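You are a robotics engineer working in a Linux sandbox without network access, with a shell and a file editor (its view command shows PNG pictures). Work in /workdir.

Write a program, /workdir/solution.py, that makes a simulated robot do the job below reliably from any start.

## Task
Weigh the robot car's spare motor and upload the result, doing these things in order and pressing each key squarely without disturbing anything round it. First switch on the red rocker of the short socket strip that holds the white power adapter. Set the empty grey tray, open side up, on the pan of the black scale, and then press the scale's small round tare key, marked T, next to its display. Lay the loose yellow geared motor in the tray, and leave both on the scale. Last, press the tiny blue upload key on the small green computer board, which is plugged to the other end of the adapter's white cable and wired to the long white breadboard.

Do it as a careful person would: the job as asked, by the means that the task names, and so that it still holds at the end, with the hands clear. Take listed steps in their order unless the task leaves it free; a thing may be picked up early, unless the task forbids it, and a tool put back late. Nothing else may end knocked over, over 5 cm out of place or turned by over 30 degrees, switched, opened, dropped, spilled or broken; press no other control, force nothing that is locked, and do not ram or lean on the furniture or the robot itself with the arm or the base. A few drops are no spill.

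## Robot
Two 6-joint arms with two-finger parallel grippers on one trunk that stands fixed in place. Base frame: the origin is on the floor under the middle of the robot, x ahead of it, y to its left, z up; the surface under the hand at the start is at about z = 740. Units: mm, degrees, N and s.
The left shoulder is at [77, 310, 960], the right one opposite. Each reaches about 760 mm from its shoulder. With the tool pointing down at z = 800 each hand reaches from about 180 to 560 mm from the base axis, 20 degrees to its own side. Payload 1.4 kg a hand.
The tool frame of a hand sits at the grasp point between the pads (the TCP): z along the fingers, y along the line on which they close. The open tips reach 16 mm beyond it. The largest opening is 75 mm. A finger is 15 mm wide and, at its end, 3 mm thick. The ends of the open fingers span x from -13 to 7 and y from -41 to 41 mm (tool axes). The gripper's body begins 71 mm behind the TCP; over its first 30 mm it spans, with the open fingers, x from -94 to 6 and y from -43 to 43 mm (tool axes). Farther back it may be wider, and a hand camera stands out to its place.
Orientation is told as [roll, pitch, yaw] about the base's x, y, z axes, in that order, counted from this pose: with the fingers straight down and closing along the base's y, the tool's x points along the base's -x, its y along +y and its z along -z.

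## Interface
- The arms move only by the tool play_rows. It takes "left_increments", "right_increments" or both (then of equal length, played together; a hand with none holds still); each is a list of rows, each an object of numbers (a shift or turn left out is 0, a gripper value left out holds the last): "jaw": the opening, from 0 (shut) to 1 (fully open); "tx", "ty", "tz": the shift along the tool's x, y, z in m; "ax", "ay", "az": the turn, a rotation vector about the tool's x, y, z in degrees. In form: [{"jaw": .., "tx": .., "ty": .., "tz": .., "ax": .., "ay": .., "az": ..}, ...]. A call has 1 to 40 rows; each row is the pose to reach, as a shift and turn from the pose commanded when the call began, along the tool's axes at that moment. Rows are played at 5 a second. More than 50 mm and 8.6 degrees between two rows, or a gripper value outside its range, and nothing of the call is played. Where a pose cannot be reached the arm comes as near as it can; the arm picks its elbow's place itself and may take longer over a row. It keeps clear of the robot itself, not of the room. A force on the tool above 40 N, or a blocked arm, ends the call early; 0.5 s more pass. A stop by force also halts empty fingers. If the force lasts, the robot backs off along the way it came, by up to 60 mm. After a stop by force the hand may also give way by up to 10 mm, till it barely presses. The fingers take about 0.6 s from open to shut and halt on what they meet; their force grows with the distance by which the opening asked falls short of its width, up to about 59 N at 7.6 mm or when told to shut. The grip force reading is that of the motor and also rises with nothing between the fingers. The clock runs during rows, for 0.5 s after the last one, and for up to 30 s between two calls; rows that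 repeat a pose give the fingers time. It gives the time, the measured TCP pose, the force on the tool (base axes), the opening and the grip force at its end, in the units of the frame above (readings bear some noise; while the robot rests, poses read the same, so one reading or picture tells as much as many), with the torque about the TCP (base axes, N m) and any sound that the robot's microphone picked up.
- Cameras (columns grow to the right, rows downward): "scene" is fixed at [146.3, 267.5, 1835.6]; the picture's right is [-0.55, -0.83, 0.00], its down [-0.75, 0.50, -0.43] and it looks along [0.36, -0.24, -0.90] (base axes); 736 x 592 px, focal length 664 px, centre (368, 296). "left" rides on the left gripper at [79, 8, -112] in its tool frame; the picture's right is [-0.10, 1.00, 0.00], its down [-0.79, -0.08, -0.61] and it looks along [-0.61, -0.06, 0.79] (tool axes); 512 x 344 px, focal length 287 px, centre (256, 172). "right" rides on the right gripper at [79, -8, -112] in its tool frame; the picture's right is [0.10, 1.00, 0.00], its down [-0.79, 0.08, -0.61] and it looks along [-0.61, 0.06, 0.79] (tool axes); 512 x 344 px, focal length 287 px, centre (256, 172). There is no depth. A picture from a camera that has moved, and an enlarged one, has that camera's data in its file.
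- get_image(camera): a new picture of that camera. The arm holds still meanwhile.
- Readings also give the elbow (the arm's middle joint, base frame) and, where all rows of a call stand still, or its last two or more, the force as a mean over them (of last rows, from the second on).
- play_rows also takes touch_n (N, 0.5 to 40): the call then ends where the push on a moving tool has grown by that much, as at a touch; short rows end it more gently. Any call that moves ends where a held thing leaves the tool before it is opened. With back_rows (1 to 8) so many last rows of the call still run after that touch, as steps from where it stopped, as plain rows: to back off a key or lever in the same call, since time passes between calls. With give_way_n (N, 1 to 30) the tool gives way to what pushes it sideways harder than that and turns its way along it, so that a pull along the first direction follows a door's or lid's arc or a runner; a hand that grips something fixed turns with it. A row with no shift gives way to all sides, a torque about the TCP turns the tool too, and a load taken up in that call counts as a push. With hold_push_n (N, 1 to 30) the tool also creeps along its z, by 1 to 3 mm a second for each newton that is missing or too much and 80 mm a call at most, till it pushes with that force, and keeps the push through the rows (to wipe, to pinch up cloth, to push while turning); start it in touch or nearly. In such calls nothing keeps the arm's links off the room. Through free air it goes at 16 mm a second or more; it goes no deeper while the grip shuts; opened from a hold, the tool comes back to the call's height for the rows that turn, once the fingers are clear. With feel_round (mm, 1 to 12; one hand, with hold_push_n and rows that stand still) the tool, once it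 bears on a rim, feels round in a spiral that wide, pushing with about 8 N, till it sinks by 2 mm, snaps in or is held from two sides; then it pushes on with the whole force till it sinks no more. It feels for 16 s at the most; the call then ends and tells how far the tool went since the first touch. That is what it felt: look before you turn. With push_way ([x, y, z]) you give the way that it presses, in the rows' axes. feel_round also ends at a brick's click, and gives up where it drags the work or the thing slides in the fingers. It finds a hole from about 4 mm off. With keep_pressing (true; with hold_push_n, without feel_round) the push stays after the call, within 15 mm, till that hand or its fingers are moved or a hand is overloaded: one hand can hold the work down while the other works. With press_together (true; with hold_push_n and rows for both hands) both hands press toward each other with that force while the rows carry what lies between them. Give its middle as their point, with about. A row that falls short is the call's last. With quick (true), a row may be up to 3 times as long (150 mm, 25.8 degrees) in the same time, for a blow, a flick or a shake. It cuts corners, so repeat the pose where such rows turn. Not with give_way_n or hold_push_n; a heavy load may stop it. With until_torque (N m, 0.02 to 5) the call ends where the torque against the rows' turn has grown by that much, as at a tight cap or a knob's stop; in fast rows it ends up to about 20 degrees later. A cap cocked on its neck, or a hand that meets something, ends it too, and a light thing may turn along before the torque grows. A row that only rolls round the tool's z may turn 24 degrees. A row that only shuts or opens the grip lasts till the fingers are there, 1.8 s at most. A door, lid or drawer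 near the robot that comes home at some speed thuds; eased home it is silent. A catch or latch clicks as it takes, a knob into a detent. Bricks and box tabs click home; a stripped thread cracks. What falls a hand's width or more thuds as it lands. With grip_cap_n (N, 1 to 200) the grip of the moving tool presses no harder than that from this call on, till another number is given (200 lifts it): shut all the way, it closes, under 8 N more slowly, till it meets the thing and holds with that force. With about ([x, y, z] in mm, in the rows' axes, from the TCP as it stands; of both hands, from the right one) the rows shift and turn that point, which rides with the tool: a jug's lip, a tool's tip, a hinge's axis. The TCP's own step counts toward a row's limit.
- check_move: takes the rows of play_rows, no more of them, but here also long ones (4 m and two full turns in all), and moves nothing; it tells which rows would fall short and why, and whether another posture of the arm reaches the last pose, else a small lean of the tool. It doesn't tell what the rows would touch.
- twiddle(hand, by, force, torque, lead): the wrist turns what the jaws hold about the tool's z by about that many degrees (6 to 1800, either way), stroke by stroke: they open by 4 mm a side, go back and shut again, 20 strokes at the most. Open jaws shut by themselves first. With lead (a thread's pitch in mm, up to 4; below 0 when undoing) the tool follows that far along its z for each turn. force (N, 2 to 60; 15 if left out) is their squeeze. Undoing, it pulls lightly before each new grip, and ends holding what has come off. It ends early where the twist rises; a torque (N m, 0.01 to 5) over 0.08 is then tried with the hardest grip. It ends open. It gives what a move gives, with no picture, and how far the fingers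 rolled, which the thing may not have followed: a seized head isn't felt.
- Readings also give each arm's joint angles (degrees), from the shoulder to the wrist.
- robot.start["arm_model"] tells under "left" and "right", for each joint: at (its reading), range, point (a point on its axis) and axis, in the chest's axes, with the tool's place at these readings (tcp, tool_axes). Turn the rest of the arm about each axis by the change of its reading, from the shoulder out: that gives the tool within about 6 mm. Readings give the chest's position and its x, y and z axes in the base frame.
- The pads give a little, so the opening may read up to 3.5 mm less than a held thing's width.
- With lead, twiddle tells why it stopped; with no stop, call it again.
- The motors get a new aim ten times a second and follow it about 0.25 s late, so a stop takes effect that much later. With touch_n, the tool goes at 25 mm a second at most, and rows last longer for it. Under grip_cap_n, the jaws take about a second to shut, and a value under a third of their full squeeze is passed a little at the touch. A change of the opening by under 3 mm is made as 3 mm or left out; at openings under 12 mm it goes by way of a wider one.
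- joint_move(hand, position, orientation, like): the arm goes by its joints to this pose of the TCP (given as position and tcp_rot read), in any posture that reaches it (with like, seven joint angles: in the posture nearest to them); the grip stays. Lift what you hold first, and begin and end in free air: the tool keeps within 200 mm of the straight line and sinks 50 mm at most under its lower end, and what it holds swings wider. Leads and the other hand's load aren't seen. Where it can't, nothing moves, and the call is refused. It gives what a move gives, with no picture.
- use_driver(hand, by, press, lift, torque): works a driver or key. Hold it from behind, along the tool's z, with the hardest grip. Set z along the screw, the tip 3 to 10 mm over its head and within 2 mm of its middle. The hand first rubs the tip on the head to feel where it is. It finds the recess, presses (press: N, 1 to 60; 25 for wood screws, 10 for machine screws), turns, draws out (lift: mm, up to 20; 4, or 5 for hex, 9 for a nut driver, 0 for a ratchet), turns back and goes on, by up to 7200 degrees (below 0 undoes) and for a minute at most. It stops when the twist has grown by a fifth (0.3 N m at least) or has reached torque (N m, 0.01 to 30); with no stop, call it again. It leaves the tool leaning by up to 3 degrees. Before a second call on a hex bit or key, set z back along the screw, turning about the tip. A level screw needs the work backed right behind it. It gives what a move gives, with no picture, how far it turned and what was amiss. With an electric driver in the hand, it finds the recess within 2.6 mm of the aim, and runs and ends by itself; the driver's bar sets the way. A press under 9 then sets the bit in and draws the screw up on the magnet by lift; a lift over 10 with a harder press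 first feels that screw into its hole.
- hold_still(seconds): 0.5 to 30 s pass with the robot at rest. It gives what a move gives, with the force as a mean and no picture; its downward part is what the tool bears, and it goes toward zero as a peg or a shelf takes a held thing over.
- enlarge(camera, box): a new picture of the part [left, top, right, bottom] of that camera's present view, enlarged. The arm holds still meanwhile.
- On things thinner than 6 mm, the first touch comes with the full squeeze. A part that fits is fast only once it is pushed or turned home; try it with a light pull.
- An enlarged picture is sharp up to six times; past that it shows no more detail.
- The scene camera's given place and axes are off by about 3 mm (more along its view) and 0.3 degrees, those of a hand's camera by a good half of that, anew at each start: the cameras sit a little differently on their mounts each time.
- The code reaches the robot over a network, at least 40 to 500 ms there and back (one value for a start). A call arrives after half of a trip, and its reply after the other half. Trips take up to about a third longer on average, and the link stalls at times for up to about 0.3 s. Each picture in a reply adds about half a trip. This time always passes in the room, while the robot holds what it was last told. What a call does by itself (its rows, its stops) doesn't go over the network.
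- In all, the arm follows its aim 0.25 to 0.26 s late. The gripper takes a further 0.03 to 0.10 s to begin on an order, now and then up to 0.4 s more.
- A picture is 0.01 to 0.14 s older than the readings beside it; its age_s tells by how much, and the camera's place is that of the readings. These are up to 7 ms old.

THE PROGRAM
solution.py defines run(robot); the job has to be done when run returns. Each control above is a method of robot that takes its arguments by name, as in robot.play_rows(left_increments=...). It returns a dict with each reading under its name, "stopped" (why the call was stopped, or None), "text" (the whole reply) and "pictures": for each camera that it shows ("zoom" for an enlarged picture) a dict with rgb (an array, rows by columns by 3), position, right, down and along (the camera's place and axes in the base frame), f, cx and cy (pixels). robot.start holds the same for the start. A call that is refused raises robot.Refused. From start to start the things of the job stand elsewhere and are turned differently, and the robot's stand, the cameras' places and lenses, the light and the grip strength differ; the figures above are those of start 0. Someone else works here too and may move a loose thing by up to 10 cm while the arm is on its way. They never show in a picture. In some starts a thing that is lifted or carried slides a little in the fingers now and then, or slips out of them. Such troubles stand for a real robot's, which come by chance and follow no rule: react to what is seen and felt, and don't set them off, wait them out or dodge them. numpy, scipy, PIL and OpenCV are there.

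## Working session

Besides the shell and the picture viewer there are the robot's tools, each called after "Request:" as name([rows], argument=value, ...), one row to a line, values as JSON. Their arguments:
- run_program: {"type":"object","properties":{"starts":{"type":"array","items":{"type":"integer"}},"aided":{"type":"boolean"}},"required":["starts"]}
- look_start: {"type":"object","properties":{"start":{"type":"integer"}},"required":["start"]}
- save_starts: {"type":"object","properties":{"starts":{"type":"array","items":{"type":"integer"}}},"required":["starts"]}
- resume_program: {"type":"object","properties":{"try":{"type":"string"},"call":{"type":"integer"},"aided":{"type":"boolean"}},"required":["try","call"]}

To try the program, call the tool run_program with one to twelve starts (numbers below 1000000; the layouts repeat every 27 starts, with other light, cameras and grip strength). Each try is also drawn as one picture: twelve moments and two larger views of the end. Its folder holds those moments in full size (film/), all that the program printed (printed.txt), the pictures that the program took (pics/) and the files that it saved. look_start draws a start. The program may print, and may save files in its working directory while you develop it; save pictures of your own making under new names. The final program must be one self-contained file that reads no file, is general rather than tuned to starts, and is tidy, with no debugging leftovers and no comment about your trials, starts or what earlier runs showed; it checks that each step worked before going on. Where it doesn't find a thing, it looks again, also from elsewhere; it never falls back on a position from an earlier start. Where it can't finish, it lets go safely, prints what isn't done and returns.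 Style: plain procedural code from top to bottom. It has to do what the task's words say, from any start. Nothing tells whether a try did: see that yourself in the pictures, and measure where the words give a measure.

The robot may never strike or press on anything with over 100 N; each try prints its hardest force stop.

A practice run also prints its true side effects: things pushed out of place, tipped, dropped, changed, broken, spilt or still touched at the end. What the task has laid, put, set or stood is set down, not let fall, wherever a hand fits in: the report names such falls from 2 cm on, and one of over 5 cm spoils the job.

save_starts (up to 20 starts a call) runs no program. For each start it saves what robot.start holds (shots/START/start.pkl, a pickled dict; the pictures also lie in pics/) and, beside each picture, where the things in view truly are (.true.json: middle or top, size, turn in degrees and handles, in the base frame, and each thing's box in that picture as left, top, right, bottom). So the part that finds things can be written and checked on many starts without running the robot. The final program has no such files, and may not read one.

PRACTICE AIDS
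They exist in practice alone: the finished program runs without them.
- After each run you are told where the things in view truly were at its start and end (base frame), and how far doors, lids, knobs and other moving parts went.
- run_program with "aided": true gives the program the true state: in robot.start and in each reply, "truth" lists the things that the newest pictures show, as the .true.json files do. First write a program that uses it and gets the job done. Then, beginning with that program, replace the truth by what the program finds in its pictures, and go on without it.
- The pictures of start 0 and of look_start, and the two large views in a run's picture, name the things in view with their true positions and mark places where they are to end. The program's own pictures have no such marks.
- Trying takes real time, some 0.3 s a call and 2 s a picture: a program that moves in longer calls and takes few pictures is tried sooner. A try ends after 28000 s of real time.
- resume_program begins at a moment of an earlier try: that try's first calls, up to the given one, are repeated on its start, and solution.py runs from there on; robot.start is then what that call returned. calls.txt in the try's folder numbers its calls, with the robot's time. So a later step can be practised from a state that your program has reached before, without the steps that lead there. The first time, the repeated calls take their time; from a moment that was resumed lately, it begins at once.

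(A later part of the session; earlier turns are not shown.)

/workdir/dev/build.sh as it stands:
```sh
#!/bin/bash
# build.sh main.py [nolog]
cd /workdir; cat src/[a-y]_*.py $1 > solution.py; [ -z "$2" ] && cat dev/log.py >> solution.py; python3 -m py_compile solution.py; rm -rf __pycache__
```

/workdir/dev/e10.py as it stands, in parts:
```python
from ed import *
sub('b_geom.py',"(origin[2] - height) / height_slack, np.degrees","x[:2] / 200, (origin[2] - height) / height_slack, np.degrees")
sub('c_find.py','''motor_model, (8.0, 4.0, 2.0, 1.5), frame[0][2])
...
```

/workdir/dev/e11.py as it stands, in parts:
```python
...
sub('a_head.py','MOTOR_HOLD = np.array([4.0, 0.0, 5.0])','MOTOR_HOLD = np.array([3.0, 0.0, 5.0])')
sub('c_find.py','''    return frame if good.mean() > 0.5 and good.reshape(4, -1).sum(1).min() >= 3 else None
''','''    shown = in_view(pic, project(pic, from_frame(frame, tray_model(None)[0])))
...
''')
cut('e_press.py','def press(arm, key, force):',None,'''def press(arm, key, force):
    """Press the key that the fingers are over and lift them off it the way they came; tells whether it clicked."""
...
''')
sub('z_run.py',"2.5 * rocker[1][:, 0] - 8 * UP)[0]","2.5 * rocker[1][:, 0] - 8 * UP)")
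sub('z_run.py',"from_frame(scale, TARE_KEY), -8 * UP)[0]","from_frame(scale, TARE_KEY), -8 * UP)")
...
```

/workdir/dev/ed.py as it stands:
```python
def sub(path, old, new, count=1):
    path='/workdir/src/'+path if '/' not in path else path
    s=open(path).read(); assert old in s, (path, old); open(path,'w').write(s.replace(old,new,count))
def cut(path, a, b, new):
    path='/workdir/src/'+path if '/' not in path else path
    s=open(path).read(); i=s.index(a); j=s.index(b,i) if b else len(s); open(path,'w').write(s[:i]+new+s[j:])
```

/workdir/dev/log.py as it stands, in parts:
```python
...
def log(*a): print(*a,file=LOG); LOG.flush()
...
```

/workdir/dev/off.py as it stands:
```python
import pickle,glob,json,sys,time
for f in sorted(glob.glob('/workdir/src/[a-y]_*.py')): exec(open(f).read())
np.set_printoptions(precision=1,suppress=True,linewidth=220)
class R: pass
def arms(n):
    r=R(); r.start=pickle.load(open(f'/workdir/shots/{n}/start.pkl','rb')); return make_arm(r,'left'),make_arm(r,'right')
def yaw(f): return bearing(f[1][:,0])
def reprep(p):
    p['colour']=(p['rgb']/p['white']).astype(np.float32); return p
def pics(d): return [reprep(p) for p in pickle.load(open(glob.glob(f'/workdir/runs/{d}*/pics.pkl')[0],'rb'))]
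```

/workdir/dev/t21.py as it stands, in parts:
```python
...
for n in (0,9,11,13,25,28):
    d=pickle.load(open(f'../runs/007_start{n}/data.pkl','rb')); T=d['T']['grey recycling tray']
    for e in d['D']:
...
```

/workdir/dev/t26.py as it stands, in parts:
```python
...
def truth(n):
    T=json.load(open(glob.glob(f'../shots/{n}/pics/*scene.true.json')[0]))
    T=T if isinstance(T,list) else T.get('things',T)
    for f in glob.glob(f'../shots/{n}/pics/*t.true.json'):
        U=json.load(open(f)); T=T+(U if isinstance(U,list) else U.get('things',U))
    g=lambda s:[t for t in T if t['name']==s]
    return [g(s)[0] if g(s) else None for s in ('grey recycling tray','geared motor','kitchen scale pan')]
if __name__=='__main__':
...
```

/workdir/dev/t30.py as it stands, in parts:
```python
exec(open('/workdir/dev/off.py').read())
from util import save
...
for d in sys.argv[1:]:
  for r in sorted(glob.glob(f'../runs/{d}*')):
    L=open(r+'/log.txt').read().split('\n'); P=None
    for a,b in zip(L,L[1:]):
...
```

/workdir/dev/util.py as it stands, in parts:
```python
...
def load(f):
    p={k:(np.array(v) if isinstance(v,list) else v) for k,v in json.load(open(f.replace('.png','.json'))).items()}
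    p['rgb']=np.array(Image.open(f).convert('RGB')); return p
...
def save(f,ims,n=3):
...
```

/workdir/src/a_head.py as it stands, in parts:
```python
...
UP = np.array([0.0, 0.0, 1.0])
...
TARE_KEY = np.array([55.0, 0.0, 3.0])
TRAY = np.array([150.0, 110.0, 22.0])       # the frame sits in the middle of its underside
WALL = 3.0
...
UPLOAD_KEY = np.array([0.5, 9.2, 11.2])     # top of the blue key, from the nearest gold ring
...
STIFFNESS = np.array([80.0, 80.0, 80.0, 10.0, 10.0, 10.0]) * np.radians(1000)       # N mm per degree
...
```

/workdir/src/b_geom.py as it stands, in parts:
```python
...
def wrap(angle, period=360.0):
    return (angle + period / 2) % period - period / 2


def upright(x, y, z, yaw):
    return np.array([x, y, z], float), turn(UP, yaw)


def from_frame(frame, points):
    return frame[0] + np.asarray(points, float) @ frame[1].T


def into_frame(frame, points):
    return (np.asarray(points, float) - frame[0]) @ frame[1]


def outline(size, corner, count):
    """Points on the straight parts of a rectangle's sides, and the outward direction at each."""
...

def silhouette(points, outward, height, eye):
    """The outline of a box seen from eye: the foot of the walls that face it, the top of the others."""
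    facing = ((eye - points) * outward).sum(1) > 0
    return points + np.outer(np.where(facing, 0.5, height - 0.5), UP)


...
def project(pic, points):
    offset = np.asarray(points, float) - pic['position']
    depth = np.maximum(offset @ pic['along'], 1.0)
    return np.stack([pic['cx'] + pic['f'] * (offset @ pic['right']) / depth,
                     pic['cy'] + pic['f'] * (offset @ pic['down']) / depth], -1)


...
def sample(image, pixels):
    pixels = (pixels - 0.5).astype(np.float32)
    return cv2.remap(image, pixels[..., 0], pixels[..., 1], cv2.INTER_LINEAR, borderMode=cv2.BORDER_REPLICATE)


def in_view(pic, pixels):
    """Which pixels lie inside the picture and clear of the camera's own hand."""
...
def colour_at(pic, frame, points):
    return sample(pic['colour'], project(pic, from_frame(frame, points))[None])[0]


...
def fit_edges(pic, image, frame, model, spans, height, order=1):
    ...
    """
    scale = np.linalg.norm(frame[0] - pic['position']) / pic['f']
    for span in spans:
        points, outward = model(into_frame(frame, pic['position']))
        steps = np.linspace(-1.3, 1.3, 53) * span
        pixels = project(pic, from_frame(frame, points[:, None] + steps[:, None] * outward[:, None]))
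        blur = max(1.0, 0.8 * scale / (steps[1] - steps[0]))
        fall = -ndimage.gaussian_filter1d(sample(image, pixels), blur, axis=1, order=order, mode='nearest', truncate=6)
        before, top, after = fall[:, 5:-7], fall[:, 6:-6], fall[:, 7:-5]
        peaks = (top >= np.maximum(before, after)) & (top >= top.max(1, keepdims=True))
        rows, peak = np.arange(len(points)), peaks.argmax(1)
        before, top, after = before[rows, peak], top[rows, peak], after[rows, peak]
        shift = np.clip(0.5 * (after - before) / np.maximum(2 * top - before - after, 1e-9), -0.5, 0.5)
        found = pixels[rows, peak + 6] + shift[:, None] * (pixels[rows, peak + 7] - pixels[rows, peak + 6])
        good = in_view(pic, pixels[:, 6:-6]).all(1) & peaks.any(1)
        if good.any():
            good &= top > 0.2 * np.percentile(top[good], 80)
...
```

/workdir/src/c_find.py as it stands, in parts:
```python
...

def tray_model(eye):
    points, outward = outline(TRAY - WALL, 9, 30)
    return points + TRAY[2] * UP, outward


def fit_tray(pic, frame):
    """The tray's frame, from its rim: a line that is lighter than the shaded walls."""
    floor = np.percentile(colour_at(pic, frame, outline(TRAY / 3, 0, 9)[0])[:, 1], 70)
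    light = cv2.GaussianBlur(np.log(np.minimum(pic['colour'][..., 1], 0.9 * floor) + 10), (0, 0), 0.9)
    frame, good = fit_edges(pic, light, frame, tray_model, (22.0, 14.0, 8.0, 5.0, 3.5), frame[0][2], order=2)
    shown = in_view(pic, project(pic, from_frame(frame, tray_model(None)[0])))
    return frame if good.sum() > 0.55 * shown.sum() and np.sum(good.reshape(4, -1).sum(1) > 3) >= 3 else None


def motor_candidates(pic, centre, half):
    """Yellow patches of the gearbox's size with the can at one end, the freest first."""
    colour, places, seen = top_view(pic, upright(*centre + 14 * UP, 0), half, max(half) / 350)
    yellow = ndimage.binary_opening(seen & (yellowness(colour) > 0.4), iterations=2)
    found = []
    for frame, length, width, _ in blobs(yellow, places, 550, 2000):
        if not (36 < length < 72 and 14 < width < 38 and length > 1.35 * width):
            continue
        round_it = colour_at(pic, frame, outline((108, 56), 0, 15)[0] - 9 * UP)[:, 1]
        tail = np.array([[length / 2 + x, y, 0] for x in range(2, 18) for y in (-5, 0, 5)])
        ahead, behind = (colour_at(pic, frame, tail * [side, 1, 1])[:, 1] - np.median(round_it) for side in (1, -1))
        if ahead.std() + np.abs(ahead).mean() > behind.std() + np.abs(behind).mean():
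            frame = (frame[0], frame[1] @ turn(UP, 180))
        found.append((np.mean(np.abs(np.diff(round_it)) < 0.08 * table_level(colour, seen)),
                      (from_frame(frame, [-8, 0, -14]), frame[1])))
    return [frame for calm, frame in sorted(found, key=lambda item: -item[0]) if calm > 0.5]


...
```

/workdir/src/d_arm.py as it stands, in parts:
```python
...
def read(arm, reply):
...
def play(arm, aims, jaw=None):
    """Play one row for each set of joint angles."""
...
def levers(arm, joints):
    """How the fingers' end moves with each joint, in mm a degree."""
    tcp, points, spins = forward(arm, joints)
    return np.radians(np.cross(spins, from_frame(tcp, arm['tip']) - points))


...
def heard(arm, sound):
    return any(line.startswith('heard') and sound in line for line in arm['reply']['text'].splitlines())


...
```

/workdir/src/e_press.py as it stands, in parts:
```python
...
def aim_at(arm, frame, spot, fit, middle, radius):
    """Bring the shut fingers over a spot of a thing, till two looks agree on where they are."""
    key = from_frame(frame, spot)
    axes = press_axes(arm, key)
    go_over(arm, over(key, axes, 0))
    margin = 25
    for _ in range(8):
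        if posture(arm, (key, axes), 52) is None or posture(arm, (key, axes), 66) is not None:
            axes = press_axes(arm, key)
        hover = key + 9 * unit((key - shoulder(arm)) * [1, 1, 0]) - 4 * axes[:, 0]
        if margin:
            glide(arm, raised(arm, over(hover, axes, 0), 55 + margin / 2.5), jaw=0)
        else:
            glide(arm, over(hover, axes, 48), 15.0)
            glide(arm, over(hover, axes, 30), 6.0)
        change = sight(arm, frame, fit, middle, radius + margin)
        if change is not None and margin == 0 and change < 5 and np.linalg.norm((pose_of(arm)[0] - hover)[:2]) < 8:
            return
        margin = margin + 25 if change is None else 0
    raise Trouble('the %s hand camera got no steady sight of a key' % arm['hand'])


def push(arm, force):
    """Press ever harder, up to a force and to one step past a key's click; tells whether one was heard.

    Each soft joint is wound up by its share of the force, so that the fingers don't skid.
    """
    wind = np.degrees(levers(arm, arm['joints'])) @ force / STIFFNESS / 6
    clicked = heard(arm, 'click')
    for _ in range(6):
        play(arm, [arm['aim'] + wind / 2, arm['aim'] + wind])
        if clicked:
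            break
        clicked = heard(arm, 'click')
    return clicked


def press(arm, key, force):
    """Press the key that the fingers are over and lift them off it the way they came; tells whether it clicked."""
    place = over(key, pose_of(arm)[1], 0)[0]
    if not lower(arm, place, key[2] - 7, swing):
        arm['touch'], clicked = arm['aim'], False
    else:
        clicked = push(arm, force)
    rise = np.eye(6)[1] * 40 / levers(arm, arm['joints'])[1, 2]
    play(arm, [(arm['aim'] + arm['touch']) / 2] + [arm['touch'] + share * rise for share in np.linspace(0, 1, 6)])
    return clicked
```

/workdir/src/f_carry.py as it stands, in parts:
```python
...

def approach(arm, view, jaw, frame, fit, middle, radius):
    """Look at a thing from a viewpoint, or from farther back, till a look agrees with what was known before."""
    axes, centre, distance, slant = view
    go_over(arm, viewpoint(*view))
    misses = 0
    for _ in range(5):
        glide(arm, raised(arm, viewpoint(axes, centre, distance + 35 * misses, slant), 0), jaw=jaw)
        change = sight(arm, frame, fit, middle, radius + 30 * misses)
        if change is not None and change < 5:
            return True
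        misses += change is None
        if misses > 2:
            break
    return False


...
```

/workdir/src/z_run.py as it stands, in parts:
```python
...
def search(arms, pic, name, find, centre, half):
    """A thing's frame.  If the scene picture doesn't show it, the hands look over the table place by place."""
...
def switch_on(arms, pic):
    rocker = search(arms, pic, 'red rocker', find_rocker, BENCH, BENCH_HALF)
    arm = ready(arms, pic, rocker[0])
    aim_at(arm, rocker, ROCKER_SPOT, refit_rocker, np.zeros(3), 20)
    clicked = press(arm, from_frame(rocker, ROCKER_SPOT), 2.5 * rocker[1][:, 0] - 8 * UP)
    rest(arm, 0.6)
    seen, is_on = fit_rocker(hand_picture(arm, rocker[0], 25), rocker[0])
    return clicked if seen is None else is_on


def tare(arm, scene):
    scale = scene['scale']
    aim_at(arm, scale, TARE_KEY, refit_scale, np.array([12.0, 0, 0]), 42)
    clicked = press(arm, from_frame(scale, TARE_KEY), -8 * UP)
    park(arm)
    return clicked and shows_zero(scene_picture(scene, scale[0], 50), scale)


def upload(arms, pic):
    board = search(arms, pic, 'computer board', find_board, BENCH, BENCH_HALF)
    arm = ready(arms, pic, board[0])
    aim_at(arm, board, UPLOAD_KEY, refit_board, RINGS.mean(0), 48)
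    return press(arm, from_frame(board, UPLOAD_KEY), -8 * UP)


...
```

View /workdir/dev/a.png

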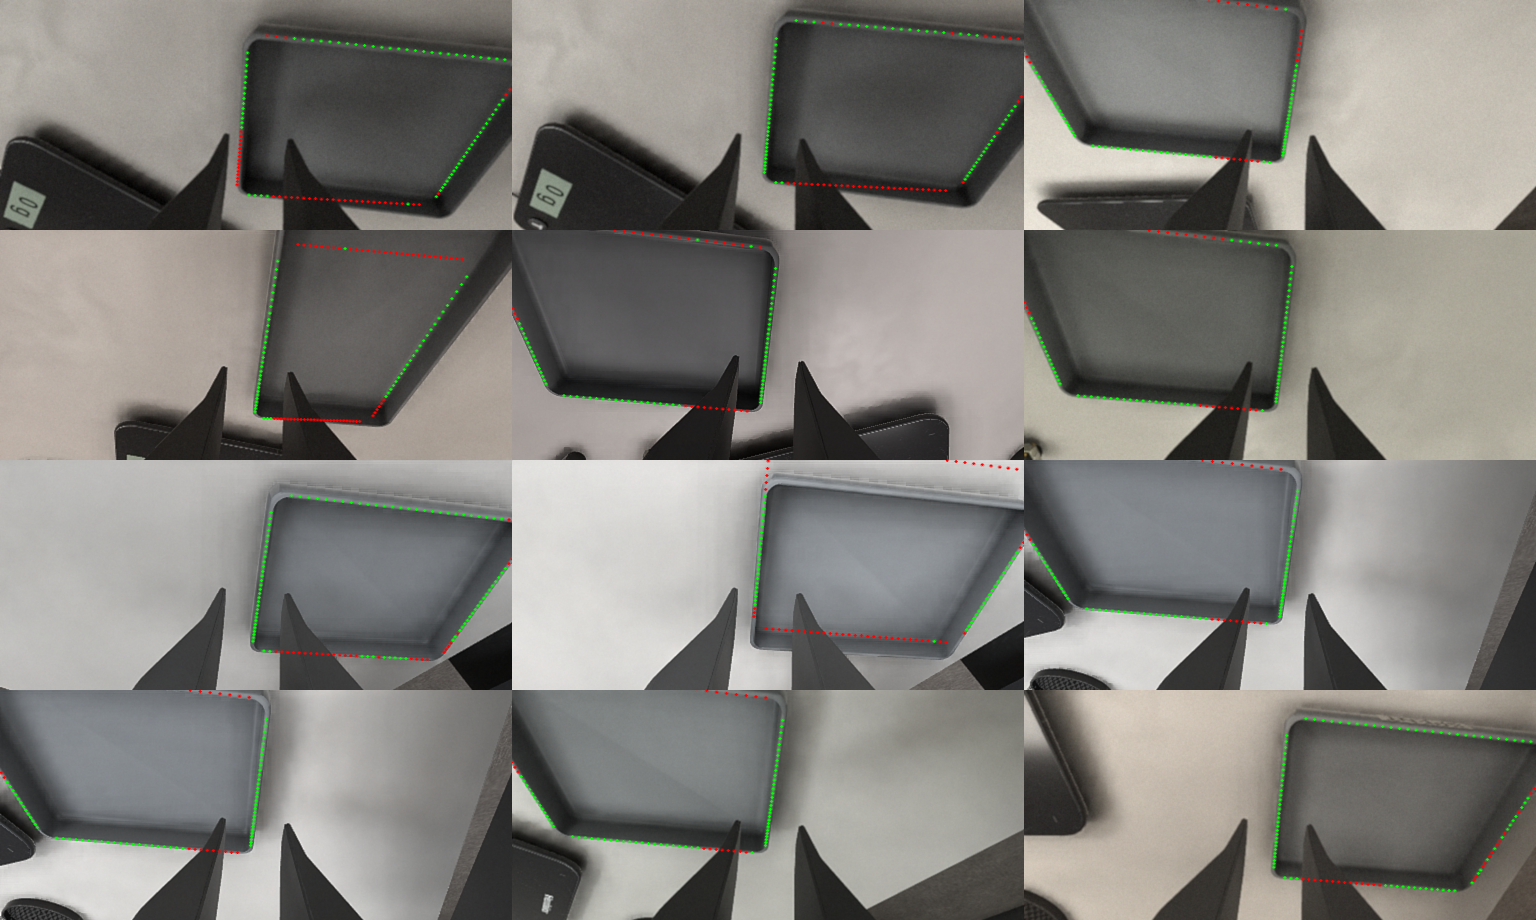

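```bash
cd /workdir/dev && cat > t31.py <<'EOF'
exec(open('/workdir/dev/off.py').read())
from util import save
import re
views=[]
for n in (0,9,11,13,25,28):
    d=pickle.load(open(f'../runs/007_start{n}/data.pkl','rb')); T=d['T']['grey recycling tray']
    for e in d['D']:
        if e['tag']=='tray':
            p=dict(e['pic']); c=p['rgb'][:130].reshape(-1,3).astype(float); g=c[:,1]; w=np.median(c[(g>np.percentile(g,50))&(g<np.percentile(g,90))],0)
            p.update(white=w/w[1],opening=e.get('opening',75),frame=upright(*T['centre'][:2],740,T['yaw']),slack=(25,6)); views.append((f'7_{n}',reprep(p),'far'))
for d in sys.argv[2:]:
  for r in sorted(glob.glob(f'../runs/{d}*')):
    L=open(r+'/log.txt').read().split('\n'); P=None
    for a,b in zip(L,L[1:]):
        if re.search(r' r glide/(approach/)?move_tray',a) and b.startswith('  pic'):
            P=P or pics(r.split('/')[-1]); views.append((r.split('/')[-1],P[int(b.split()[1])],'far' if 'approach' in a else 'near'))
views=[v for v in views if v[2]==sys.argv[1]]
ims=[]
_fe=fit_edges
def fit_edges(*a,**k):
    global LAST
    LAST=_fe(*a,**k); return LAST
for n,p,kind in views:
    fr=p['frame']; f=(refit_rim if kind=='near' else refit_tray)(p,fr); g,good=LAST
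    shown=in_view(p, project(p, from_frame(g, tray_model(None)[0])))
    print(len(ims),n,f is not None,g[0]-fr[0],round(wrap(yaw(g)-yaw(fr),180),1),np.degrees(g[1][:2,2]),good.reshape(4,-1).sum(1),'%.2f'%(good.sum()/shown.sum()))
    im=p['rgb'].copy()
    for q,k in zip(project(p,from_frame(g,tray_model(None)[0])),good): cv2.circle(im,(int((q[0]-.5)*16),int((q[1]-.5)*16)),14,(0,255,0) if k else (255,0,0),-1,cv2.LINE_AA,4)
    ims.append(im[:230,:] if kind=='near' else im[:200,90:420])
save('a.png',ims[:15],3) if sys.argv[1]=='near' else save('a.png',ims[:35],5)
EOF
cat > e12.py <<'EOF'
from ed import *
cut('c_find.py','def tray_model(eye):','def motor_candidates','''def tray_model(eye):
    points, outward = outline(TRAY - WALL, 9, 30)
    return points + TRAY[2] * UP, outward


def tray_silhouette(eye):
    points, outward = outline(TRAY, 9, 30)
    return silhouette(points, outward, TRAY[2], eye), outward


def fit_tray(pic, frame):
    """The tray's frame, from its outline against the table and then from its rim, a light line above shaded walls."""
    grey, height = pic['colour'][..., 1], frame[0][2]
    frame = fit_edges(pic, -grey, frame, tray_silhouette, (22.0, 14.0, 8.0), height)[0]
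    floor = np.percentile(colour_at(pic, frame, outline(TRAY / 3, 0, 9)[0])[:, 1], 70)
    light = cv2.GaussianBlur(np.log(np.minimum(grey, 0.9 * floor) + 10), (0, 0), 0.9)
    frame, good = fit_edges(pic, light, frame, tray_model, (6.0, 4.5, 3.5), height, order=2)
    shown = in_view(pic, project(pic, from_frame(frame, tray_model(None)[0])))
    return frame if good.sum() > 0.55 * shown.sum() and np.sum(good.reshape(4, -1).sum(1) > 3) >= 3 else None


''')
EOF
python3 t31.py far 02[4-6] > /tmp/old.txt; python3 e12.py; python3 t31.py far 02[4-6] > /tmp/new.txt; paste -d'\n' /tmp/old.txt /tmp/new.txt | sed 's/  */ /g' | awk 'NR%2{a=$0;next}{sub(/^[^ ]* [^ ]* /,"",$0); print a" || "$0}' | cut -c1-190; cp a.png b.png;  python3 t31.py near 02[5-6]
```

```text
0 7_0 True [-5.6 15.7 4. ] 6.2 [ 0.7 -2.4] [30 28 23 19] 0.83 || True [-7.5 19.7 1.8] 5.9 [-1.4 1. ] [ 3 28 23 18] 0.60
1 7_0 True [-5.8 14.1 3.2] 6.4 [ 0.9 -2.4] [30 17 11 11] 0.62 || False [-7.8 19.1 1. ] 5.6 [-1. 0.5] [ 3 28 13 13] 0.50
2 7_9 True [ 12.1 -35.3 -1.8] -2.6 [1.1 2.2] [ 0 26 27 26] 0.91 || True [ 0.9 -25.8 -2. ] -2.6 [0.8 2.6] [15 26 29 28] 0.88
3 7_9 True [ 13.3 -33.4 -3.6] -2.6 [1.5 2.6] [ 0 23 25 17] 0.80 || True [ 0.9 -22.2 -3.2] -2.8 [0.4 1.6] [30 0 24 16] 0.65
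4 7_11 True [-0.1 -5.8 -2.4] 3.8 [1.2 0.9] [30 28 27 27] 0.93 || True [-0. -5.8 -2.3] 3.8 [1.2 0.9] [30 28 27 27] 0.93
5 7_11 True [ 2.1 -4.3 -3. ] 3.8 [1.2 1. ] [30 24 16 23] 0.86 || True [ 2.2 0.7 -5.4] 4.6 [1.5 4.3] [ 9 26 15 22] 0.64
6 7_13 True [-2.3 1.2 -3.7] 1.3 [ 0.4 -0.1] [30 26 30 24] 0.92 || True [-2.2 1.2 -3.6] 1.3 [ 0.3 -0.1] [30 27 30 24] 0.93
7 7_13 True [-1.7 1.4 -4.1] 1.2 [ 0.3 -0.1] [30 23 16 16] 0.74 || True [-2.1 7. -6.7] 1.7 [1. 3.7] [15 25 15 17] 0.60
8 7_25 True [ 0.4 -2.9 0.1] -2.8 [-0.8 0.7] [30 25 22 24] 0.84 || True [ 0.4 -2.9 0.1] -2.9 [-0.7 0.7] [30 25 22 24] 0.84
9 7_25 True [-0.6 -1.4 -1.3] -2.8 [-1. 0.8] [30 22 18 18] 0.83 || True [-0.7 -1.4 -1.3] -2.8 [-1. 0.8] [30 22 18 18] 0.83
10 7_28 True [ -1.9 -32.2 -4.1] 1.5 [3.8 3.4] [ 0 28 28 30] 0.98 || True [ -1.9 -32.2 -4. ] 1.5 [3.7 3.3] [ 0 28 28 30] 0.98
11 7_28 True [ 2.4 -27.1 -4.3] 1.4 [3.8 3.6] [ 0 22 22 24] 0.80 || True [ 2.5 -27.1 -4.3] 1.4 [3.7 3.6] [ 0 22 23 24] 0.80
12 024_start1 False [-190.9 87.5 -22.3] 80.7 [3.8 3.6] [ 0 22 22 24] inf || False [-190.9 87.5 -22.3] 80.6 [3.7 3.6] [ 0 22 23 24] inf
13 024_start1 True [ 6.3 0.3 -17.6] -1.2 [-5.7 3.9] [16 27 9 30] 0.92 || True [-1.7 -0.8 -3.9] 0.5 [0.4 1.5] [16 30 12 30] 0.99
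14 024_start14 True [ 6.3 0.3 -17.6] -1.2 [-5.7 3.9] [16 27 9 30] 0.92 || True [-1.7 -0.8 -3.9] 0.5 [0.4 1.5] [16 30 12 30] 0.99
15 024_start14 True [ 2.4 -1.6 -1.8] -0.2 [ 0.4 -0. ] [15 26 9 30] 0.93 || True [-5.3 -3.2 11.7] 1.4 [ 6. -1.9] [15 30 11 30] 0.99
16 024_start14 True [ 5.4 0.3 -18.4] -1.1 [-5. 3.5] [15 26 9 30] 0.93 || True [-2.7 -0.9 -4.8] 0.5 [1.2 1.3] [15 30 11 30] 0.99
17 024_start14 True [ 1.9 -1.2 -1.3] 0.1 [ 0.5 -0.2] [15 25 8 30] 0.91 || True [-6. -3.1 12.7] 1.5 [ 6. -1.6] [15 30 11 30] 0.99
18 024_start14 True [ 5. -0.1 -18. ] -1.1 [-5.1 4.2] [16 28 9 30] 0.93 || True [-2.9 -1. -4.5] 0.6 [1. 1.7] [16 30 13 30] 1.00
19 024_start14 True [ 2.7 -1.9 -1.7] -0.0 [ 0.5 -0.5] [15 28 9 30] 0.96 || True [-10.3 -9.1 17. ] 0.0 [ 0.6 -0.4] [15 30 8 24] 0.88
20 024_start14 True [ 1.8 -0.8 0.1] -0.2 [-0.1 -0.2] [14 25 9 30] 0.92 || True [-6.1 -2.6 13.9] 1.2 [ 5.6 -1.6] [14 30 11 30] 0.99
21 024_start14 True [ 5.8 0.4 -17.6] -1.1 [-5. 3.5] [16 27 9 30] 0.93 || True [-2.1 -0.7 -4. ] 0.5 [1. 1.3] [16 29 11 30] 0.97
22 024_start14 True [ 1.7 -1. -1.9] 0.1 [ 0.3 -0.6] [15 27 9 30] 0.93 || True [-6.3 -3.2 12.5] 1.4 [ 5.9 -1.6] [15 29 11 30] 0.98
23 024_start14 True [ 5. 0.6 -18.4] -1.0 [-4.9 3.8] [16 28 10 30] 0.94 || True [-3. -0.6 -4.5] 0.6 [1.1 1.5] [16 30 13 30] 1.00
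24 024_start14 True [ 2.8 -1.7 -1.1] -0.2 [ 0.2 -0.2] [15 26 9 30] 0.93 || True [-5. -3.6 12.5] 1.3 [ 5.8 -1.7] [15 30 11 30] 0.99
25 024_start14 True [ 6.3 -0.4 -17.2] -1.2 [-4.9 3.7] [16 28 9 30] 0.94 || True [-1.7 -1.4 -3.5] 0.4 [1.1 1.4] [16 30 12 30] 0.99
26 024_start14 True [ 1.4 -0. -2.4] 0.2 [ 0.4 -0.8] [15 26 9 30] 0.92 || True [-11.8 -7.6 16.7] 0.3 [ 0.7 -0.1] [15 30 8 24] 0.87
27 024_start16 True [ 1.7 -2.7 -1.5] 1.1 [0.5 1.9] [16 30 12 30] 0.99 || True [-13.6 -3.2 1.9] 0.3 [-1.1 4.1] [17 28 14 13] 0.75
28 024_start28 True [ 17.7 -21.9 14.3] -1.0 [-2.4 3.5] [30 30 11 30] 0.99 || True [ 4. -19.3 13.3] -1.0 [-2.2 3.6] [27 30 0 27] 0.81
29 024_start28 True [ 0.6 -1.7 0.4] -0.2 [0. 0.3] [30 23 16 30] 0.93 || True [ 0.6 -1.7 0.4] -0.2 [0. 0.3] [30 23 16 30] 0.93
30 025_start14 True [ 5.5 -0.1 -17.1] -1.3 [-5.3 4.1] [16 27 9 30] 0.93 || True [-2.5 -1.1 -3.7] 0.5 [0.9 1.6] [16 30 12 30] 0.99
31 025_start14 True [ 2.2 -1. -2.1] -0.0 [ 0.3 -0.4] [15 28 9 30] 0.95 || True [-10.9 -8.4 16.6] 0.2 [0.6 0.1] [15 29 9 21] 0.82
32 025_start28 True [ 17. -22.6 12.4] -1.1 [-2.5 3.7] [30 30 12 30] 1.00 || True [ 17. -22.5 12.4] -1.1 [-2.5 3.6] [30 30 12 30] 1.00
33 025_start28 True [ 0.3 -1.7 0.5] -0.2 [0.1 0.4] [30 24 16 30] 0.93 || True [ 0.3 -1.6 0.5] -0.2 [0.1 0.4] [30 24 16 30] 0.93
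34 026_start10 True [ 3.9 -1.2 -2.6] 1.7 [-0. 0.6] [30 13 12 23] 0.97 || True [ 3.9 -1.2 -2.5] 1.7 [-0. 0.6] [30 13 12 23] 0.97
35 026_start10 True [ 0.9 -0.6 -0.2] -0.3 [-0.2 0.2] [30 13 13 23] 1.00 || True [ 0.9 -0.6 -0.2] -0.2 [-0.1 0.1] [30 13 13 23] 1.00
36 026_start12 True [-0.5 7.9 -3.1] -0.2 [-0. -0.3] [30 16 18 30] 1.00 || True [-0.5 8. -3. ] -0.2 [-0. -0.3] [30 16 18 30] 1.00
37 026_start12 True [-0.4 0.4 0.1] -0.0 [ 0. -0.] [30 18 17 30] 0.91 || True [-0.4 0.4 0.1] -0.0 [ 0. -0.] [30 18 17 30] 0.91
38 026_start15 True [0.8 2.4 2.7] 0.2 [1.1 0.9] [30 14 16 30] 0.94 || True [0.8 2.4 2.7] 0.2 [1.1 0.9] [30 14 16 30] 0.94
39 026_start15 True [ 1. -1.1 0.2] -0.2 [0.1 0.1] [30 14 16 30] 0.92 || True [ 1. -1.1 0.2] -0.2 [0.1 0.1] [30 14 16 30] 0.92
40 026_start20 True [-1.6 -2.7 2.7] -0.4 [3.5 1.1] [30 17 30 10] 0.99 || True [-1.6 -2.8 2.9] -0.4 [3.5 1.1] [29 16 30 10] 0.97
41 026_start20 True [-1.3 -1.2 -1. ] 0.2 [0.7 0.3] [30 17 30 12] 0.99 || True [-1.2 -1.2 -0.8] 0.2 [0.7 0.3] [30 17 30 12] 0.99
42 026_start20 True [-4.4 2.1 -0.1] 1.9 [1.8 0.4] [30 13 17 30] 0.92 || True [-4.4 2. -0.1] 2.0 [1.8 0.4] [30 13 17 30] 0.92
43 026_start5 True [ 14.8 -23.4 10.3] 0.2 [-1.6 3.9] [30 30 15 30] 0.99 || True [ 14.8 -23.4 10.2] 0.2 [-1.6 3.9] [30 30 15 30] 0.99
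44 026_start5 True [ 0.7 -0.4 0.4] -0.4 [-0.4 0.4] [30 17 16 30] 0.92 || True [ 0.7 -0.5 0.5] -0.4 [-0.3 0.4] [30 17 16 30] 0.92
45 026_start7 True [ 2. -3.2 -1.1] -1.6 [0.3 1.2] [18 27 11 30] 0.96 || True [ 1.3 2.7 -5.4] -0.2 [3.6 5.1] [16 27 10 6] 0.67
0 025_start14 True [ 2.5 -6.4 18.4] 1.4 [ 5.3 -2.3] [15 18 14 22] 0.76
1 025_start14 True [-5.3 -0.3 11.8] 1.5 [ 5.1 -4.2] [30 14 16 10] 0.80
2 025_start28 True [-2.5  3.4 -1.2] 0.0 [ 0.3 -0.4] [18 25 22  3] 0.85
3 026_start10 True [ 0.5  3.7 -0.6] -0.0 [0.2 0.1] [ 0  7 29 27] 0.95
4 026_start12 True [ 2.5 -3.1 -0.9] -0.3 [-0.4  0.2] [15 30 19  5] 0.83
5 026_start15 True [ 0.6  0.8 -1.7] -0.3 [-0.5  0.2] [16 30 20  7] 0.89
6 026_start20 True [-6.5  1.5  2.3] -0.5 [-2.8  0.2] [19 30 27 10] 0.88
7 026_start20 True [1.1 0.7 0.6] -0.1 [-0.4 -0.1] [20 22 28  3] 0.72
8 026_start20 True [-3.6  1.9  0.9] -0.3 [0.1 0.2] [15 30 21  0] 0.86
9 026_start20 True [ 0.1 -0.2 -0.2] -0.1 [0.  0.1] [13 30 21  0] 0.88
10 026_start5 True [-0.5  1.9  0.2] -0.3 [ 0.6 -0.2] [14 30 22  0] 0.89
11 026_start7 True [-1.4  2.3  0.8] 0.5 [ 0.8 -0.3] [30 13 16 27] 0.87/workdir/dev/t31.py:26: RuntimeWarning: divide by zero encountered in scalar divide
  print(len(ims),n,f is not None,g[0]-fr[0],round(wrap(yaw(g)-yaw(fr),180),1),np.degrees(g[1][:2,2]),good.reshape(4,-1).sum(1),'%.2f'%(good.sum()/shown.sum()))
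/workdir/dev/t31.py:26: RuntimeWarning: divide by zero encountered in scalar divide
  print(len(ims),n,f is not None,g[0]-fr[0],round(wrap(yaw(g)-yaw(fr),180),1),np.degrees(g[1][:2,2]),good.reshape(4,-1).sum(1),'%.2f'%(good.sum()/shown.sum()))
```

View /workdir/dev/a.png

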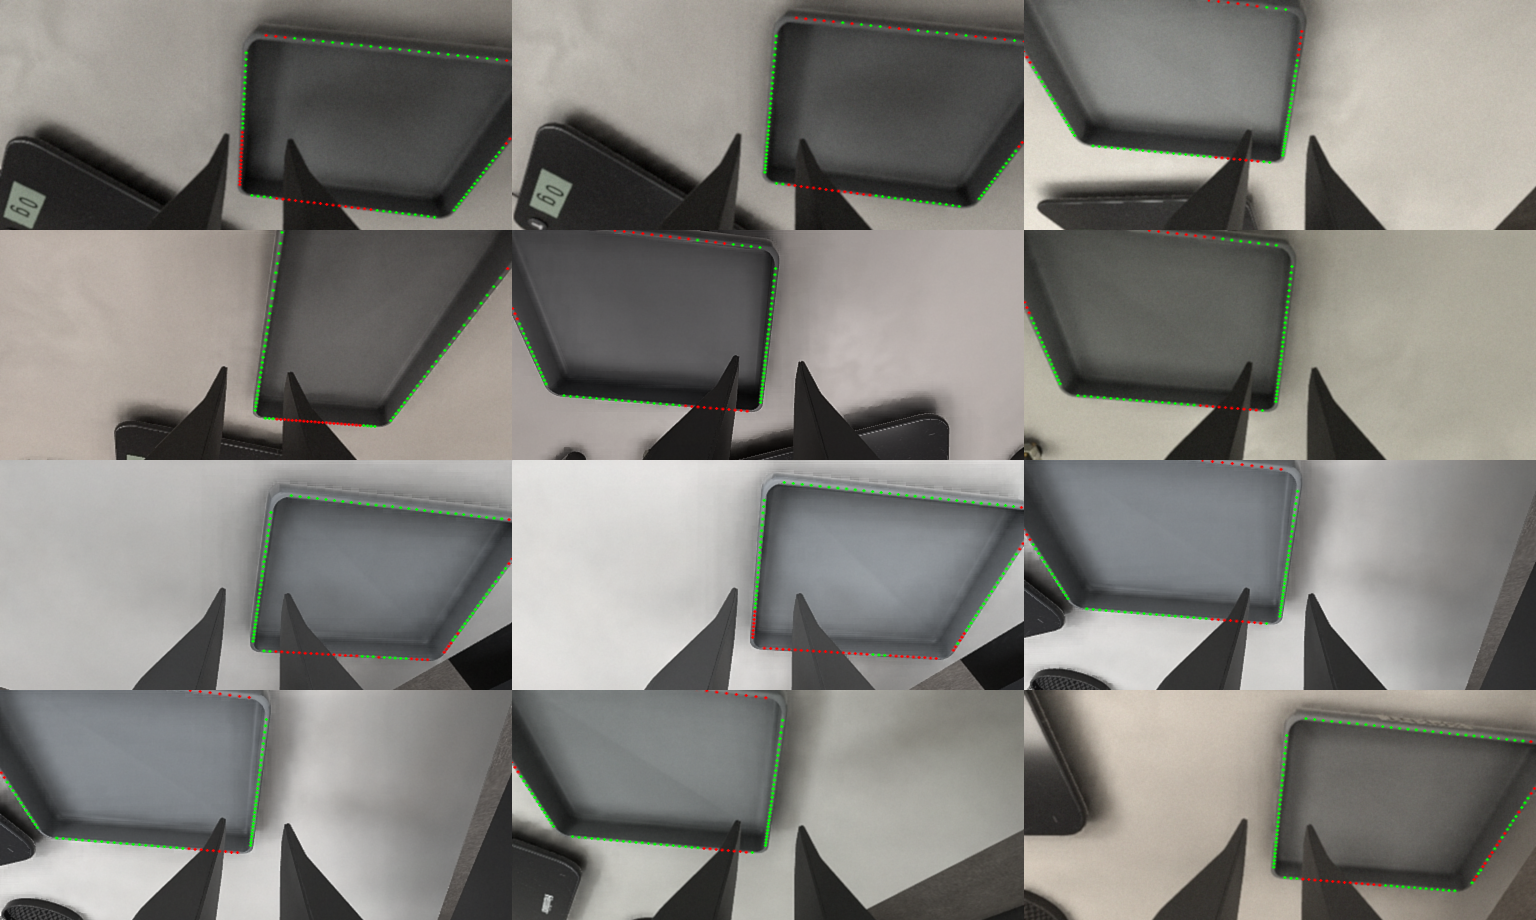

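```bash
cd /workdir/dev && cat > e13.py <<'EOF'
from ed import *
cut('c_find.py','def tray_silhouette(eye):','def motor_candidates','''def fit_tray(pic, frame):
    """The tray's frame, from its rim, which is lighter than the shaded walls."""
    floor = np.percentile(colour_at(pic, frame, outline(TRAY / 3, 0, 9)[0])[:, 1], 70)
    shade = -cv2.GaussianBlur(np.log(np.minimum(pic['colour'][..., 1], 0.9 * floor) + 10), (0, 0), 0.9)
    frame, good = fit_edges(pic, shade, frame, tray_model, (22.0, 14.0, 8.0, 5.0, 3.5), frame[0][2], rim=True)
    shown = in_view(pic, project(pic, from_frame(frame, tray_model(None)[0])))
    return frame if good.sum() > 0.55 * shown.sum() and np.sum(good.reshape(4, -1).sum(1) > 3) >= 3 else None


''')
cut('b_geom.py','def fit_edges','        before, top, after = fall[:, 5:-7]','''def fit_edges(pic, image, frame, model, spans, height, rim=False):
    """Fit a frame to the edges at which an image falls off outward; a rim is a thin trough on the sides that face us.

    model(eye) gives the points and their outward directions; they are sought within ever smaller spans.
    Returns the frame and which points are seen and lie on such an edge.
    """
    scale = np.linalg.norm(frame[0] - pic['position']) / pic['f']
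    for span in spans:
        eye = into_frame(frame, pic['position'])
        points, outward = model(eye)
        steps = np.linspace(-1.3, 1.3, 53) * span
        pixels = project(pic, from_frame(frame, points[:, None] + steps[:, None] * outward[:, None]))
        blur = max(1.0, 0.8 * scale / (steps[1] - steps[0]))
        slope, bend = (ndimage.gaussian_filter1d(sample(image, pixels), blur, 1, order, mode='nearest', truncate=6)
                       for order in (1, 2))
        fall = np.where(rim & faces(points, outward, eye)[:, None], 3 * blur * bend, -slope)
''')
sub('b_geom.py','''def silhouette(points, outward, height, eye):''','''def faces(points, outward, eye):
    return ((eye - points) * outward).sum(1) > 0


def silhouette(points, outward, height, eye):''')
sub('b_geom.py','''    facing = ((eye - points) * outward).sum(1) > 0
    return points + np.outer(np.where(facing, 0.5''','''    return points + np.outer(np.where(faces(points, outward, eye), 0.5''')
EOF
python3 e13.py; python3 t31.py far 02[4-6] 2>/dev/null > /tmp/new.txt; paste -d'\n' /tmp/old.txt /tmp/new.txt | sed 's/  */ /g' | awk 'NR%2{a=$0;next}{sub(/^[^ ]* [^ ]* /,"",$0); sub(/\[[^[]*$/,"",a); print a" || "$0}' | sed 's/True //g' | awk 'NR<17||NR>26' | cut -c1-190; cp a.png b.png;  python3 t31.py near 02[5-6]
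```

```text
0 7_0 [-5.6 15.7 4. ] 6.2 [ 0.7 -2.4]  || [-6.6 17.7 -2.2] 6.3 [ 1.1 -3.5] [30 29 23 20] 0.85
1 7_0 [-5.8 14.1 3.2] 6.4 [ 0.9 -2.4]  || [-6.6 15.7 -0.8] 6.4 [ 1.4 -3. ] [30 25 11 13] 0.69
2 7_9 [ 12.1 -35.3 -1.8] -2.6 [1.1 2.2]  || [ -0.5 -25.2 -8. ] -2.7 [1.4 1.5] [15 27 30 29] 0.89
3 7_9 [ 13.3 -33.4 -3.6] -2.6 [1.5 2.6]  || [ -0.2 -22.1 -8.1] -2.8 [0.7 1.8] [30 3 25 16] 0.68
4 7_11 [-0.1 -5.8 -2.4] 3.8 [1.2 0.9]  || [ 0. -4. -8.8] 3.8 [ 1.2 -0.4] [30 28 28 28] 0.95
5 7_11 [ 2.1 -4.3 -3. ] 3.8 [1.2 1. ]  || [ 2.3 -2.8 -7.4] 3.7 [1.1 0.2] [30 25 17 22] 0.85
6 7_13 [-2.3 1.2 -3.7] 1.3 [ 0.4 -0.1]  || [ -2.6 3.2 -10.2] 1.4 [ 0.4 -1.5] [30 27 30 24] 0.93
7 7_13 [-1.7 1.4 -4.1] 1.2 [ 0.3 -0.1]  || [-1.8 3.1 -8.6] 1.2 [ 0.5 -1. ] [30 25 17 19] 0.76
8 7_25 [ 0.4 -2.9 0.1] -2.8 [-0.8 0.7]  || [ 2.1 -2.9 -5.5] -2.8 [-2. 0.9] [30 26 23 22] 0.84
9 7_25 [-0.6 -1.4 -1.3] -2.8 [-1. 0.8]  || [ 0.6 -1.3 -5.2] -2.7 [-1.8 0.7] [30 22 18 18] 0.82
10 7_28 [ -1.9 -32.2 -4.1] 1.5 [3.8 3.4]  || [ -1.4 -29.2 -11.9] 1.5 [3.9 3.8] [ 0 27 29 30] 0.97
11 7_28 [ 2.4 -27.1 -4.3] 1.4 [3.8 3.6]  || [ 3. -24.1 -9.9] 1.4 [3.7 4.1] [ 0 23 23 24] 0.74
12 024_start1 False [-190.9 87.5 -22.3] 80.7 [3.8 3.6]  || False [-190.4 90.4 -27.9] 80.7 [3.7 4.1] [ 0 23 23 24] inf
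13 024_start1 [ 6.3 0.3 -17.6] -1.2 [-5.7 3.9]  || [-1. 0.8 -8.5] 0.3 [0.2 1.8] [16 29 12 30] 0.98
14 024_start14 [ 6.3 0.3 -17.6] -1.2 [-5.7 3.9]  || [-1. 0.8 -8.5] 0.3 [0.2 1.8] [16 29 12 30] 0.98
15 024_start14 [ 2.4 -1.6 -1.8] -0.2 [ 0.4 -0. ]  || [-4.7 -1.6 7.7] 1.2 [ 5.7 -1.5] [15 28 12 30] 0.97
26 024_start14 [ 1.4 -0. -2.4] 0.2 [ 0.4 -0.8]  || [-5.9 -0.5 7.6] 1.4 [ 5.7 -1.7] [15 28 12 30] 0.97
27 024_start16 [ 1.7 -2.7 -1.5] 1.1 [0.5 1.9]  || [ 2.2 -2. -5.7] 1.0 [0.4 2.3] [16 30 12 30] 0.99
28 024_start28 [ 17.7 -21.9 14.3] -1.0 [-2.4 3.5]  || [ 20.6 -23.6 10.3] -1.0 [-2.4 3.5] [30 30 11 30] 0.99
29 024_start28 [ 0.6 -1.7 0.4] -0.2 [0. 0.3]  || [ 3. -2.9 -3.6] -0.2 [0.1 0.3] [30 26 16 30] 0.95
30 025_start14 [ 5.5 -0.1 -17.1] -1.3 [-5.3 4.1]  || [-1.7 0.6 -8.2] 0.4 [0.6 1.8] [16 29 12 30] 0.98
31 025_start14 [ 2.2 -1. -2.1] -0.0 [ 0.3 -0.4]  || [-4.8 -1.2 7.4] 1.3 [ 5.6 -1.6] [15 28 12 30] 0.98
32 025_start28 [ 17. -22.6 12.4] -1.1 [-2.5 3.7]  || [ 19.8 -24.2 8.5] -1.1 [-2.5 3.7] [30 30 11 30] 0.99
33 025_start28 [ 0.3 -1.7 0.5] -0.2 [0.1 0.4]  || [ 2.7 -2.9 -3.6] -0.3 [0.1 0.4] [30 26 16 30] 0.95
34 026_start10 [ 3.9 -1.2 -2.6] 1.7 [-0. 0.6]  || [ 6.5 -0.1 -6.6] 1.4 [-0.6 1.1] [30 13 13 23] 0.98
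35 026_start10 [ 0.9 -0.6 -0.2] -0.3 [-0.2 0.2]  || [ 3.4 0.6 -4.3] -0.5 [-0.6 0.5] [30 13 13 23] 1.00
36 026_start12 [-0.5 7.9 -3.1] -0.2 [-0. -0.3]  || [ 0.2 7. -6.6] -0.1 [-0.1 -0.5] [30 17 18 30] 1.00
37 026_start12 [-0.4 0.4 0.1] -0.0 [ 0. -0.]  || [ 0.3 -0.7 -3.6] 0.0 [-0. -0.1] [30 20 17 30] 0.91
38 026_start15 [0.8 2.4 2.7] 0.2 [1.1 0.9]  || [ 1.7 1.1 -1.4] 0.3 [0.9 0.8] [30 14 16 30] 0.92
39 026_start15 [ 1. -1.1 0.2] -0.2 [0.1 0.1]  || [ 1.9 -2.5 -4.1] -0.2 [-0.1 0.1] [30 16 16 30] 0.91
40 026_start20 [-1.6 -2.7 2.7] -0.4 [3.5 1.1]  || [-2.4 -2.5 -0.8] -0.9 [1.9 0.9] [29 17 30 10] 0.97
41 026_start20 [-1.3 -1.2 -1. ] 0.2 [0.7 0.3]  || [-2. -0.8 -4.6] -0.3 [-0.9 0. ] [30 17 30 11] 0.97
42 026_start20 [-4.4 2.1 -0.1] 1.9 [1.8 0.4]  || [-3. 3.8 -3.6] 2.1 [2. 0.4] [30 13 17 30] 0.89
43 026_start5 [ 14.8 -23.4 10.3] 0.2 [-1.6 3.9]  || [ 17.5 -23.2 6.7] 0.2 [-1.6 3.9] [30 19 16 30] 0.90
44 026_start5 [ 0.7 -0.4 0.4] -0.4 [-0.4 0.4]  || [ 3.2 0.1 -3.3] -0.4 [-0.3 0.4] [30 20 16 30] 0.93
45 026_start7 [ 2. -3.2 -1.1] -1.6 [0.3 1.2]  || [ 1.2 -1.2 -6.2] -1.5 [0.3 0.8] [18 22 11 30] 0.90
0 025_start14 True [ 2.4 -5.4 16.3] 1.4 [ 5.1 -2.4] [20 18 14 24] 0.84
1 025_start14 True [-5.4  0.9  9.6] 1.5 [ 4.9 -4.3] [30 14 16 19] 0.90
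2 025_start28 True [-1.2  2.3 -3.5] -0.3 [ 0.9 -0.2] [19 24 22  0] 0.77
3 026_start10 True [ 1.2  4.  -2. ] -0.0 [0.5 0.1] [ 0  8 29 26] 0.95
4 026_start12 True [ 2.5 -3.9 -2.8] -0.3 [-0.6  0.2] [15 30 19 12] 0.90
5 026_start15 True [ 0.5 -0.  -3.7] -0.3 [-0.6  0.2] [16 30 19  7] 0.88
6 026_start20 True [-6.7  1.5  0.9] -0.5 [-2.9  0.5] [23 30 27 15] 0.96
7 026_start20 True [ 1.   0.8 -0.5] -0.1 [-0.5 -0.1] [23 23 28  6] 0.78
8 026_start20 True [-2.3  2.5 -1.3] -0.2 [0.2 0.2] [16 29 22  1] 0.87
9 026_start20 True [ 1.4  0.5 -2.2] 0.0 [0.2 0.4] [13 29 21  0] 0.85
10 026_start5 True [ 0.8  1.6 -1.9] -0.3 [ 0.7 -0.1] [15 30 22  0] 0.87
11 026_start7 True [-1.4  2.  -0.3] 0.5 [0.7 0.5] [30 20 16 28] 0.94
```

```bash
cd /workdir/dev && cat > e14.py <<'EOF'
from ed import *
cut('c_find.py','def tray_model(eye):','def fit_tray','''def tray_model(eye):
    """The middle of the rim on the walls that face the eye, its inner edge on the others."""
    points, outward = outline(TRAY - WALL, 9, 30)
    return points - WALL / 2 * outward * ~faces(points, outward, eye)[:, None] + TRAY[2] * UP, outward


''')
sub('c_find.py','tray_model(None)','tray_model(UP)')
sub('e_press.py','- 4 * axes[:, 0]','- 7 * axes[:, 0]')
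cut('e_press.py','def push(arm, force):','def press(arm','''def push(arm, force):
    """Add a force step by step, up to 8 N and to one step past a key's click; tells whether one was heard.

    Each soft joint is wound up by its share of the force, so that the fingers don't skid.
    """
    wind = np.degrees(levers(arm, arm['joints'])) @ force / STIFFNESS
    clicked = heard(arm, 'click')
    for _ in range(round(8 / np.linalg.norm(force))):
        play(arm, [arm['aim'] + wind * share for share in (1 / 3, 2 / 3, 1)])
        if clicked:
            break
        clicked = heard(arm, 'click')
    return clicked


''')
sub('z_run.py',"2.5 * rocker[1][:, 0] - 8 * UP)","0.4 * rocker[1][:, 0] - 1.4 * UP)")
sub('z_run.py',"from_frame(scale, TARE_KEY), -8 * UP)","from_frame(scale, TARE_KEY), -3 * UP)")
sub('z_run.py',"from_frame(board, UPLOAD_KEY), -8 * UP)","from_frame(board, UPLOAD_KEY), -1.4 * UP)")
EOF
python3 e14.py; sed -i 's/tray_model(None)/tray_model(UP)/g' t31.py;  python3 t31.py far 02[4-6] 2>/dev/null > /tmp/new.txt; paste -d'\n' /tmp/old.txt /tmp/new.txt | sed 's/  */ /g' | awk 'NR%2{a=$0;next}{sub(/^[^ ]* [^ ]* /,"",$0); sub(/\[[^[]*$/,"",a); print a" || "$0}' | sed 's/True //g' | awk 'NR%4==1' | cut -c1-190; python3 t31.py near 02[5-6] | cut -c1-60; ./build.sh src/z_run.py
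```

```text
0 7_0 [-5.6 15.7 4. ] 6.2 [ 0.7 -2.4]  || [-5.4 15.3 4.3] 6.2 [ 0.2 -2.1] [30 28 23 19] 0.83
4 7_11 [-0.1 -5.8 -2.4] 3.8 [1.2 0.9]  || [-0.2 -6.2 -1.9] 3.8 [1.3 1.4] [30 28 27 27] 0.93
8 7_25 [ 0.4 -2.9 0.1] -2.8 [-0.8 0.7]  || [-0.1 -3. 1. ] -2.8 [-0.2 0.6] [30 25 22 22] 0.82
12 024_start1 False [-190.9 87.5 -22.3] 80.7 [3.8 3.6]  || False [-191. 87.2 -21.6] 80.7 [3.7 4.2] [ 0 23 23 23] inf
16 024_start14 [ 5.4 0.3 -18.4] -1.1 [-5. 3.5]  || [-2.9 -1.3 -4.6] 0.5 [1.4 1.7] [15 27 12 30] 0.95
20 024_start14 [ 1.8 -0.8 0.1] -0.2 [-0.1 -0.2]  || [-6.3 -2.9 14.1] 1.2 [ 5.8 -1.2] [14 27 11 30] 0.95
24 024_start14 [ 2.8 -1.7 -1.1] -0.2 [ 0.2 -0.2]  || [-5.3 -4. 12.9] 1.2 [ 6. -1.2] [15 27 11 30] 0.95
28 024_start28 [ 17.7 -21.9 14.3] -1.0 [-2.4 3.5]  || [ 17.5 -21.8 14.2] -1.1 [-2. 3.6] [30 30 12 30] 1.00
32 025_start28 [ 17. -22.6 12.4] -1.1 [-2.5 3.7]  || [ 16.7 -22.5 12.3] -1.3 [-2.1 3.8] [30 30 12 30] 1.00
36 026_start12 [-0.5 7.9 -3.1] -0.2 [-0. -0.3]  || [-1. 8.4 -2. ] -0.2 [ 0.4 -0.5] [30 16 18 30] 0.99
40 026_start20 [-1.6 -2.7 2.7] -0.4 [3.5 1.1]  || [-0.6 -3.1 3.5] -0.7 [2.2 1.3] [30 16 30 9] 0.97
44 026_start5 [ 0.7 -0.4 0.4] -0.4 [-0.4 0.4]  || [ 0.2 -0.6 0.7] -0.5 [-0.1 0.7] [30 20 16 30] 0.92
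0 025_start14 True [ 2.4 -7.1 19.2] 1.4 [ 5.6 -2.1] [21 19 1
1 025_start14 True [-5.3 -0.9 12.7] 1.6 [ 5.6 -3.9] [30 14 1
2 025_start28 True [-3.   4.  -0.4] -0.2 [ 0.6 -0.2] [19 24 
3 026_start10 True [ 0.2  3.6 -0.1] -0.0 [0.5 0.1] [ 0  8 29
4 026_start12 True [ 2.7 -2.7  0. ] -0.6 [0.9 0.2] [15 30 19
5 026_start15 True [ 0.5  1.4 -0.6] -0.4 [-0.1  0.2] [16 30 
6 026_start20 True [-6.3  1.5  2.8] -0.6 [-2.9  0.2] [24 30 
7 026_start20 True [1.3 0.7 1.4] -0.1 [-0.6 -0.3] [24 22 28 
8 026_start20 True [-4.   1.7  1.6] -0.3 [0.2 0.6] [16 29 21
9 026_start20 True [-0.5 -0.5  0.7] 0.0 [0.2 0.5] [13 29 22 
10 026_start5 True [-1.3  1.9  1. ] -0.3 [ 0.7 -0.1] [15 30 
11 026_start7 True [-1.2  1.7  1.6] 0.4 [0.5 0.4] [30 19 16 
```

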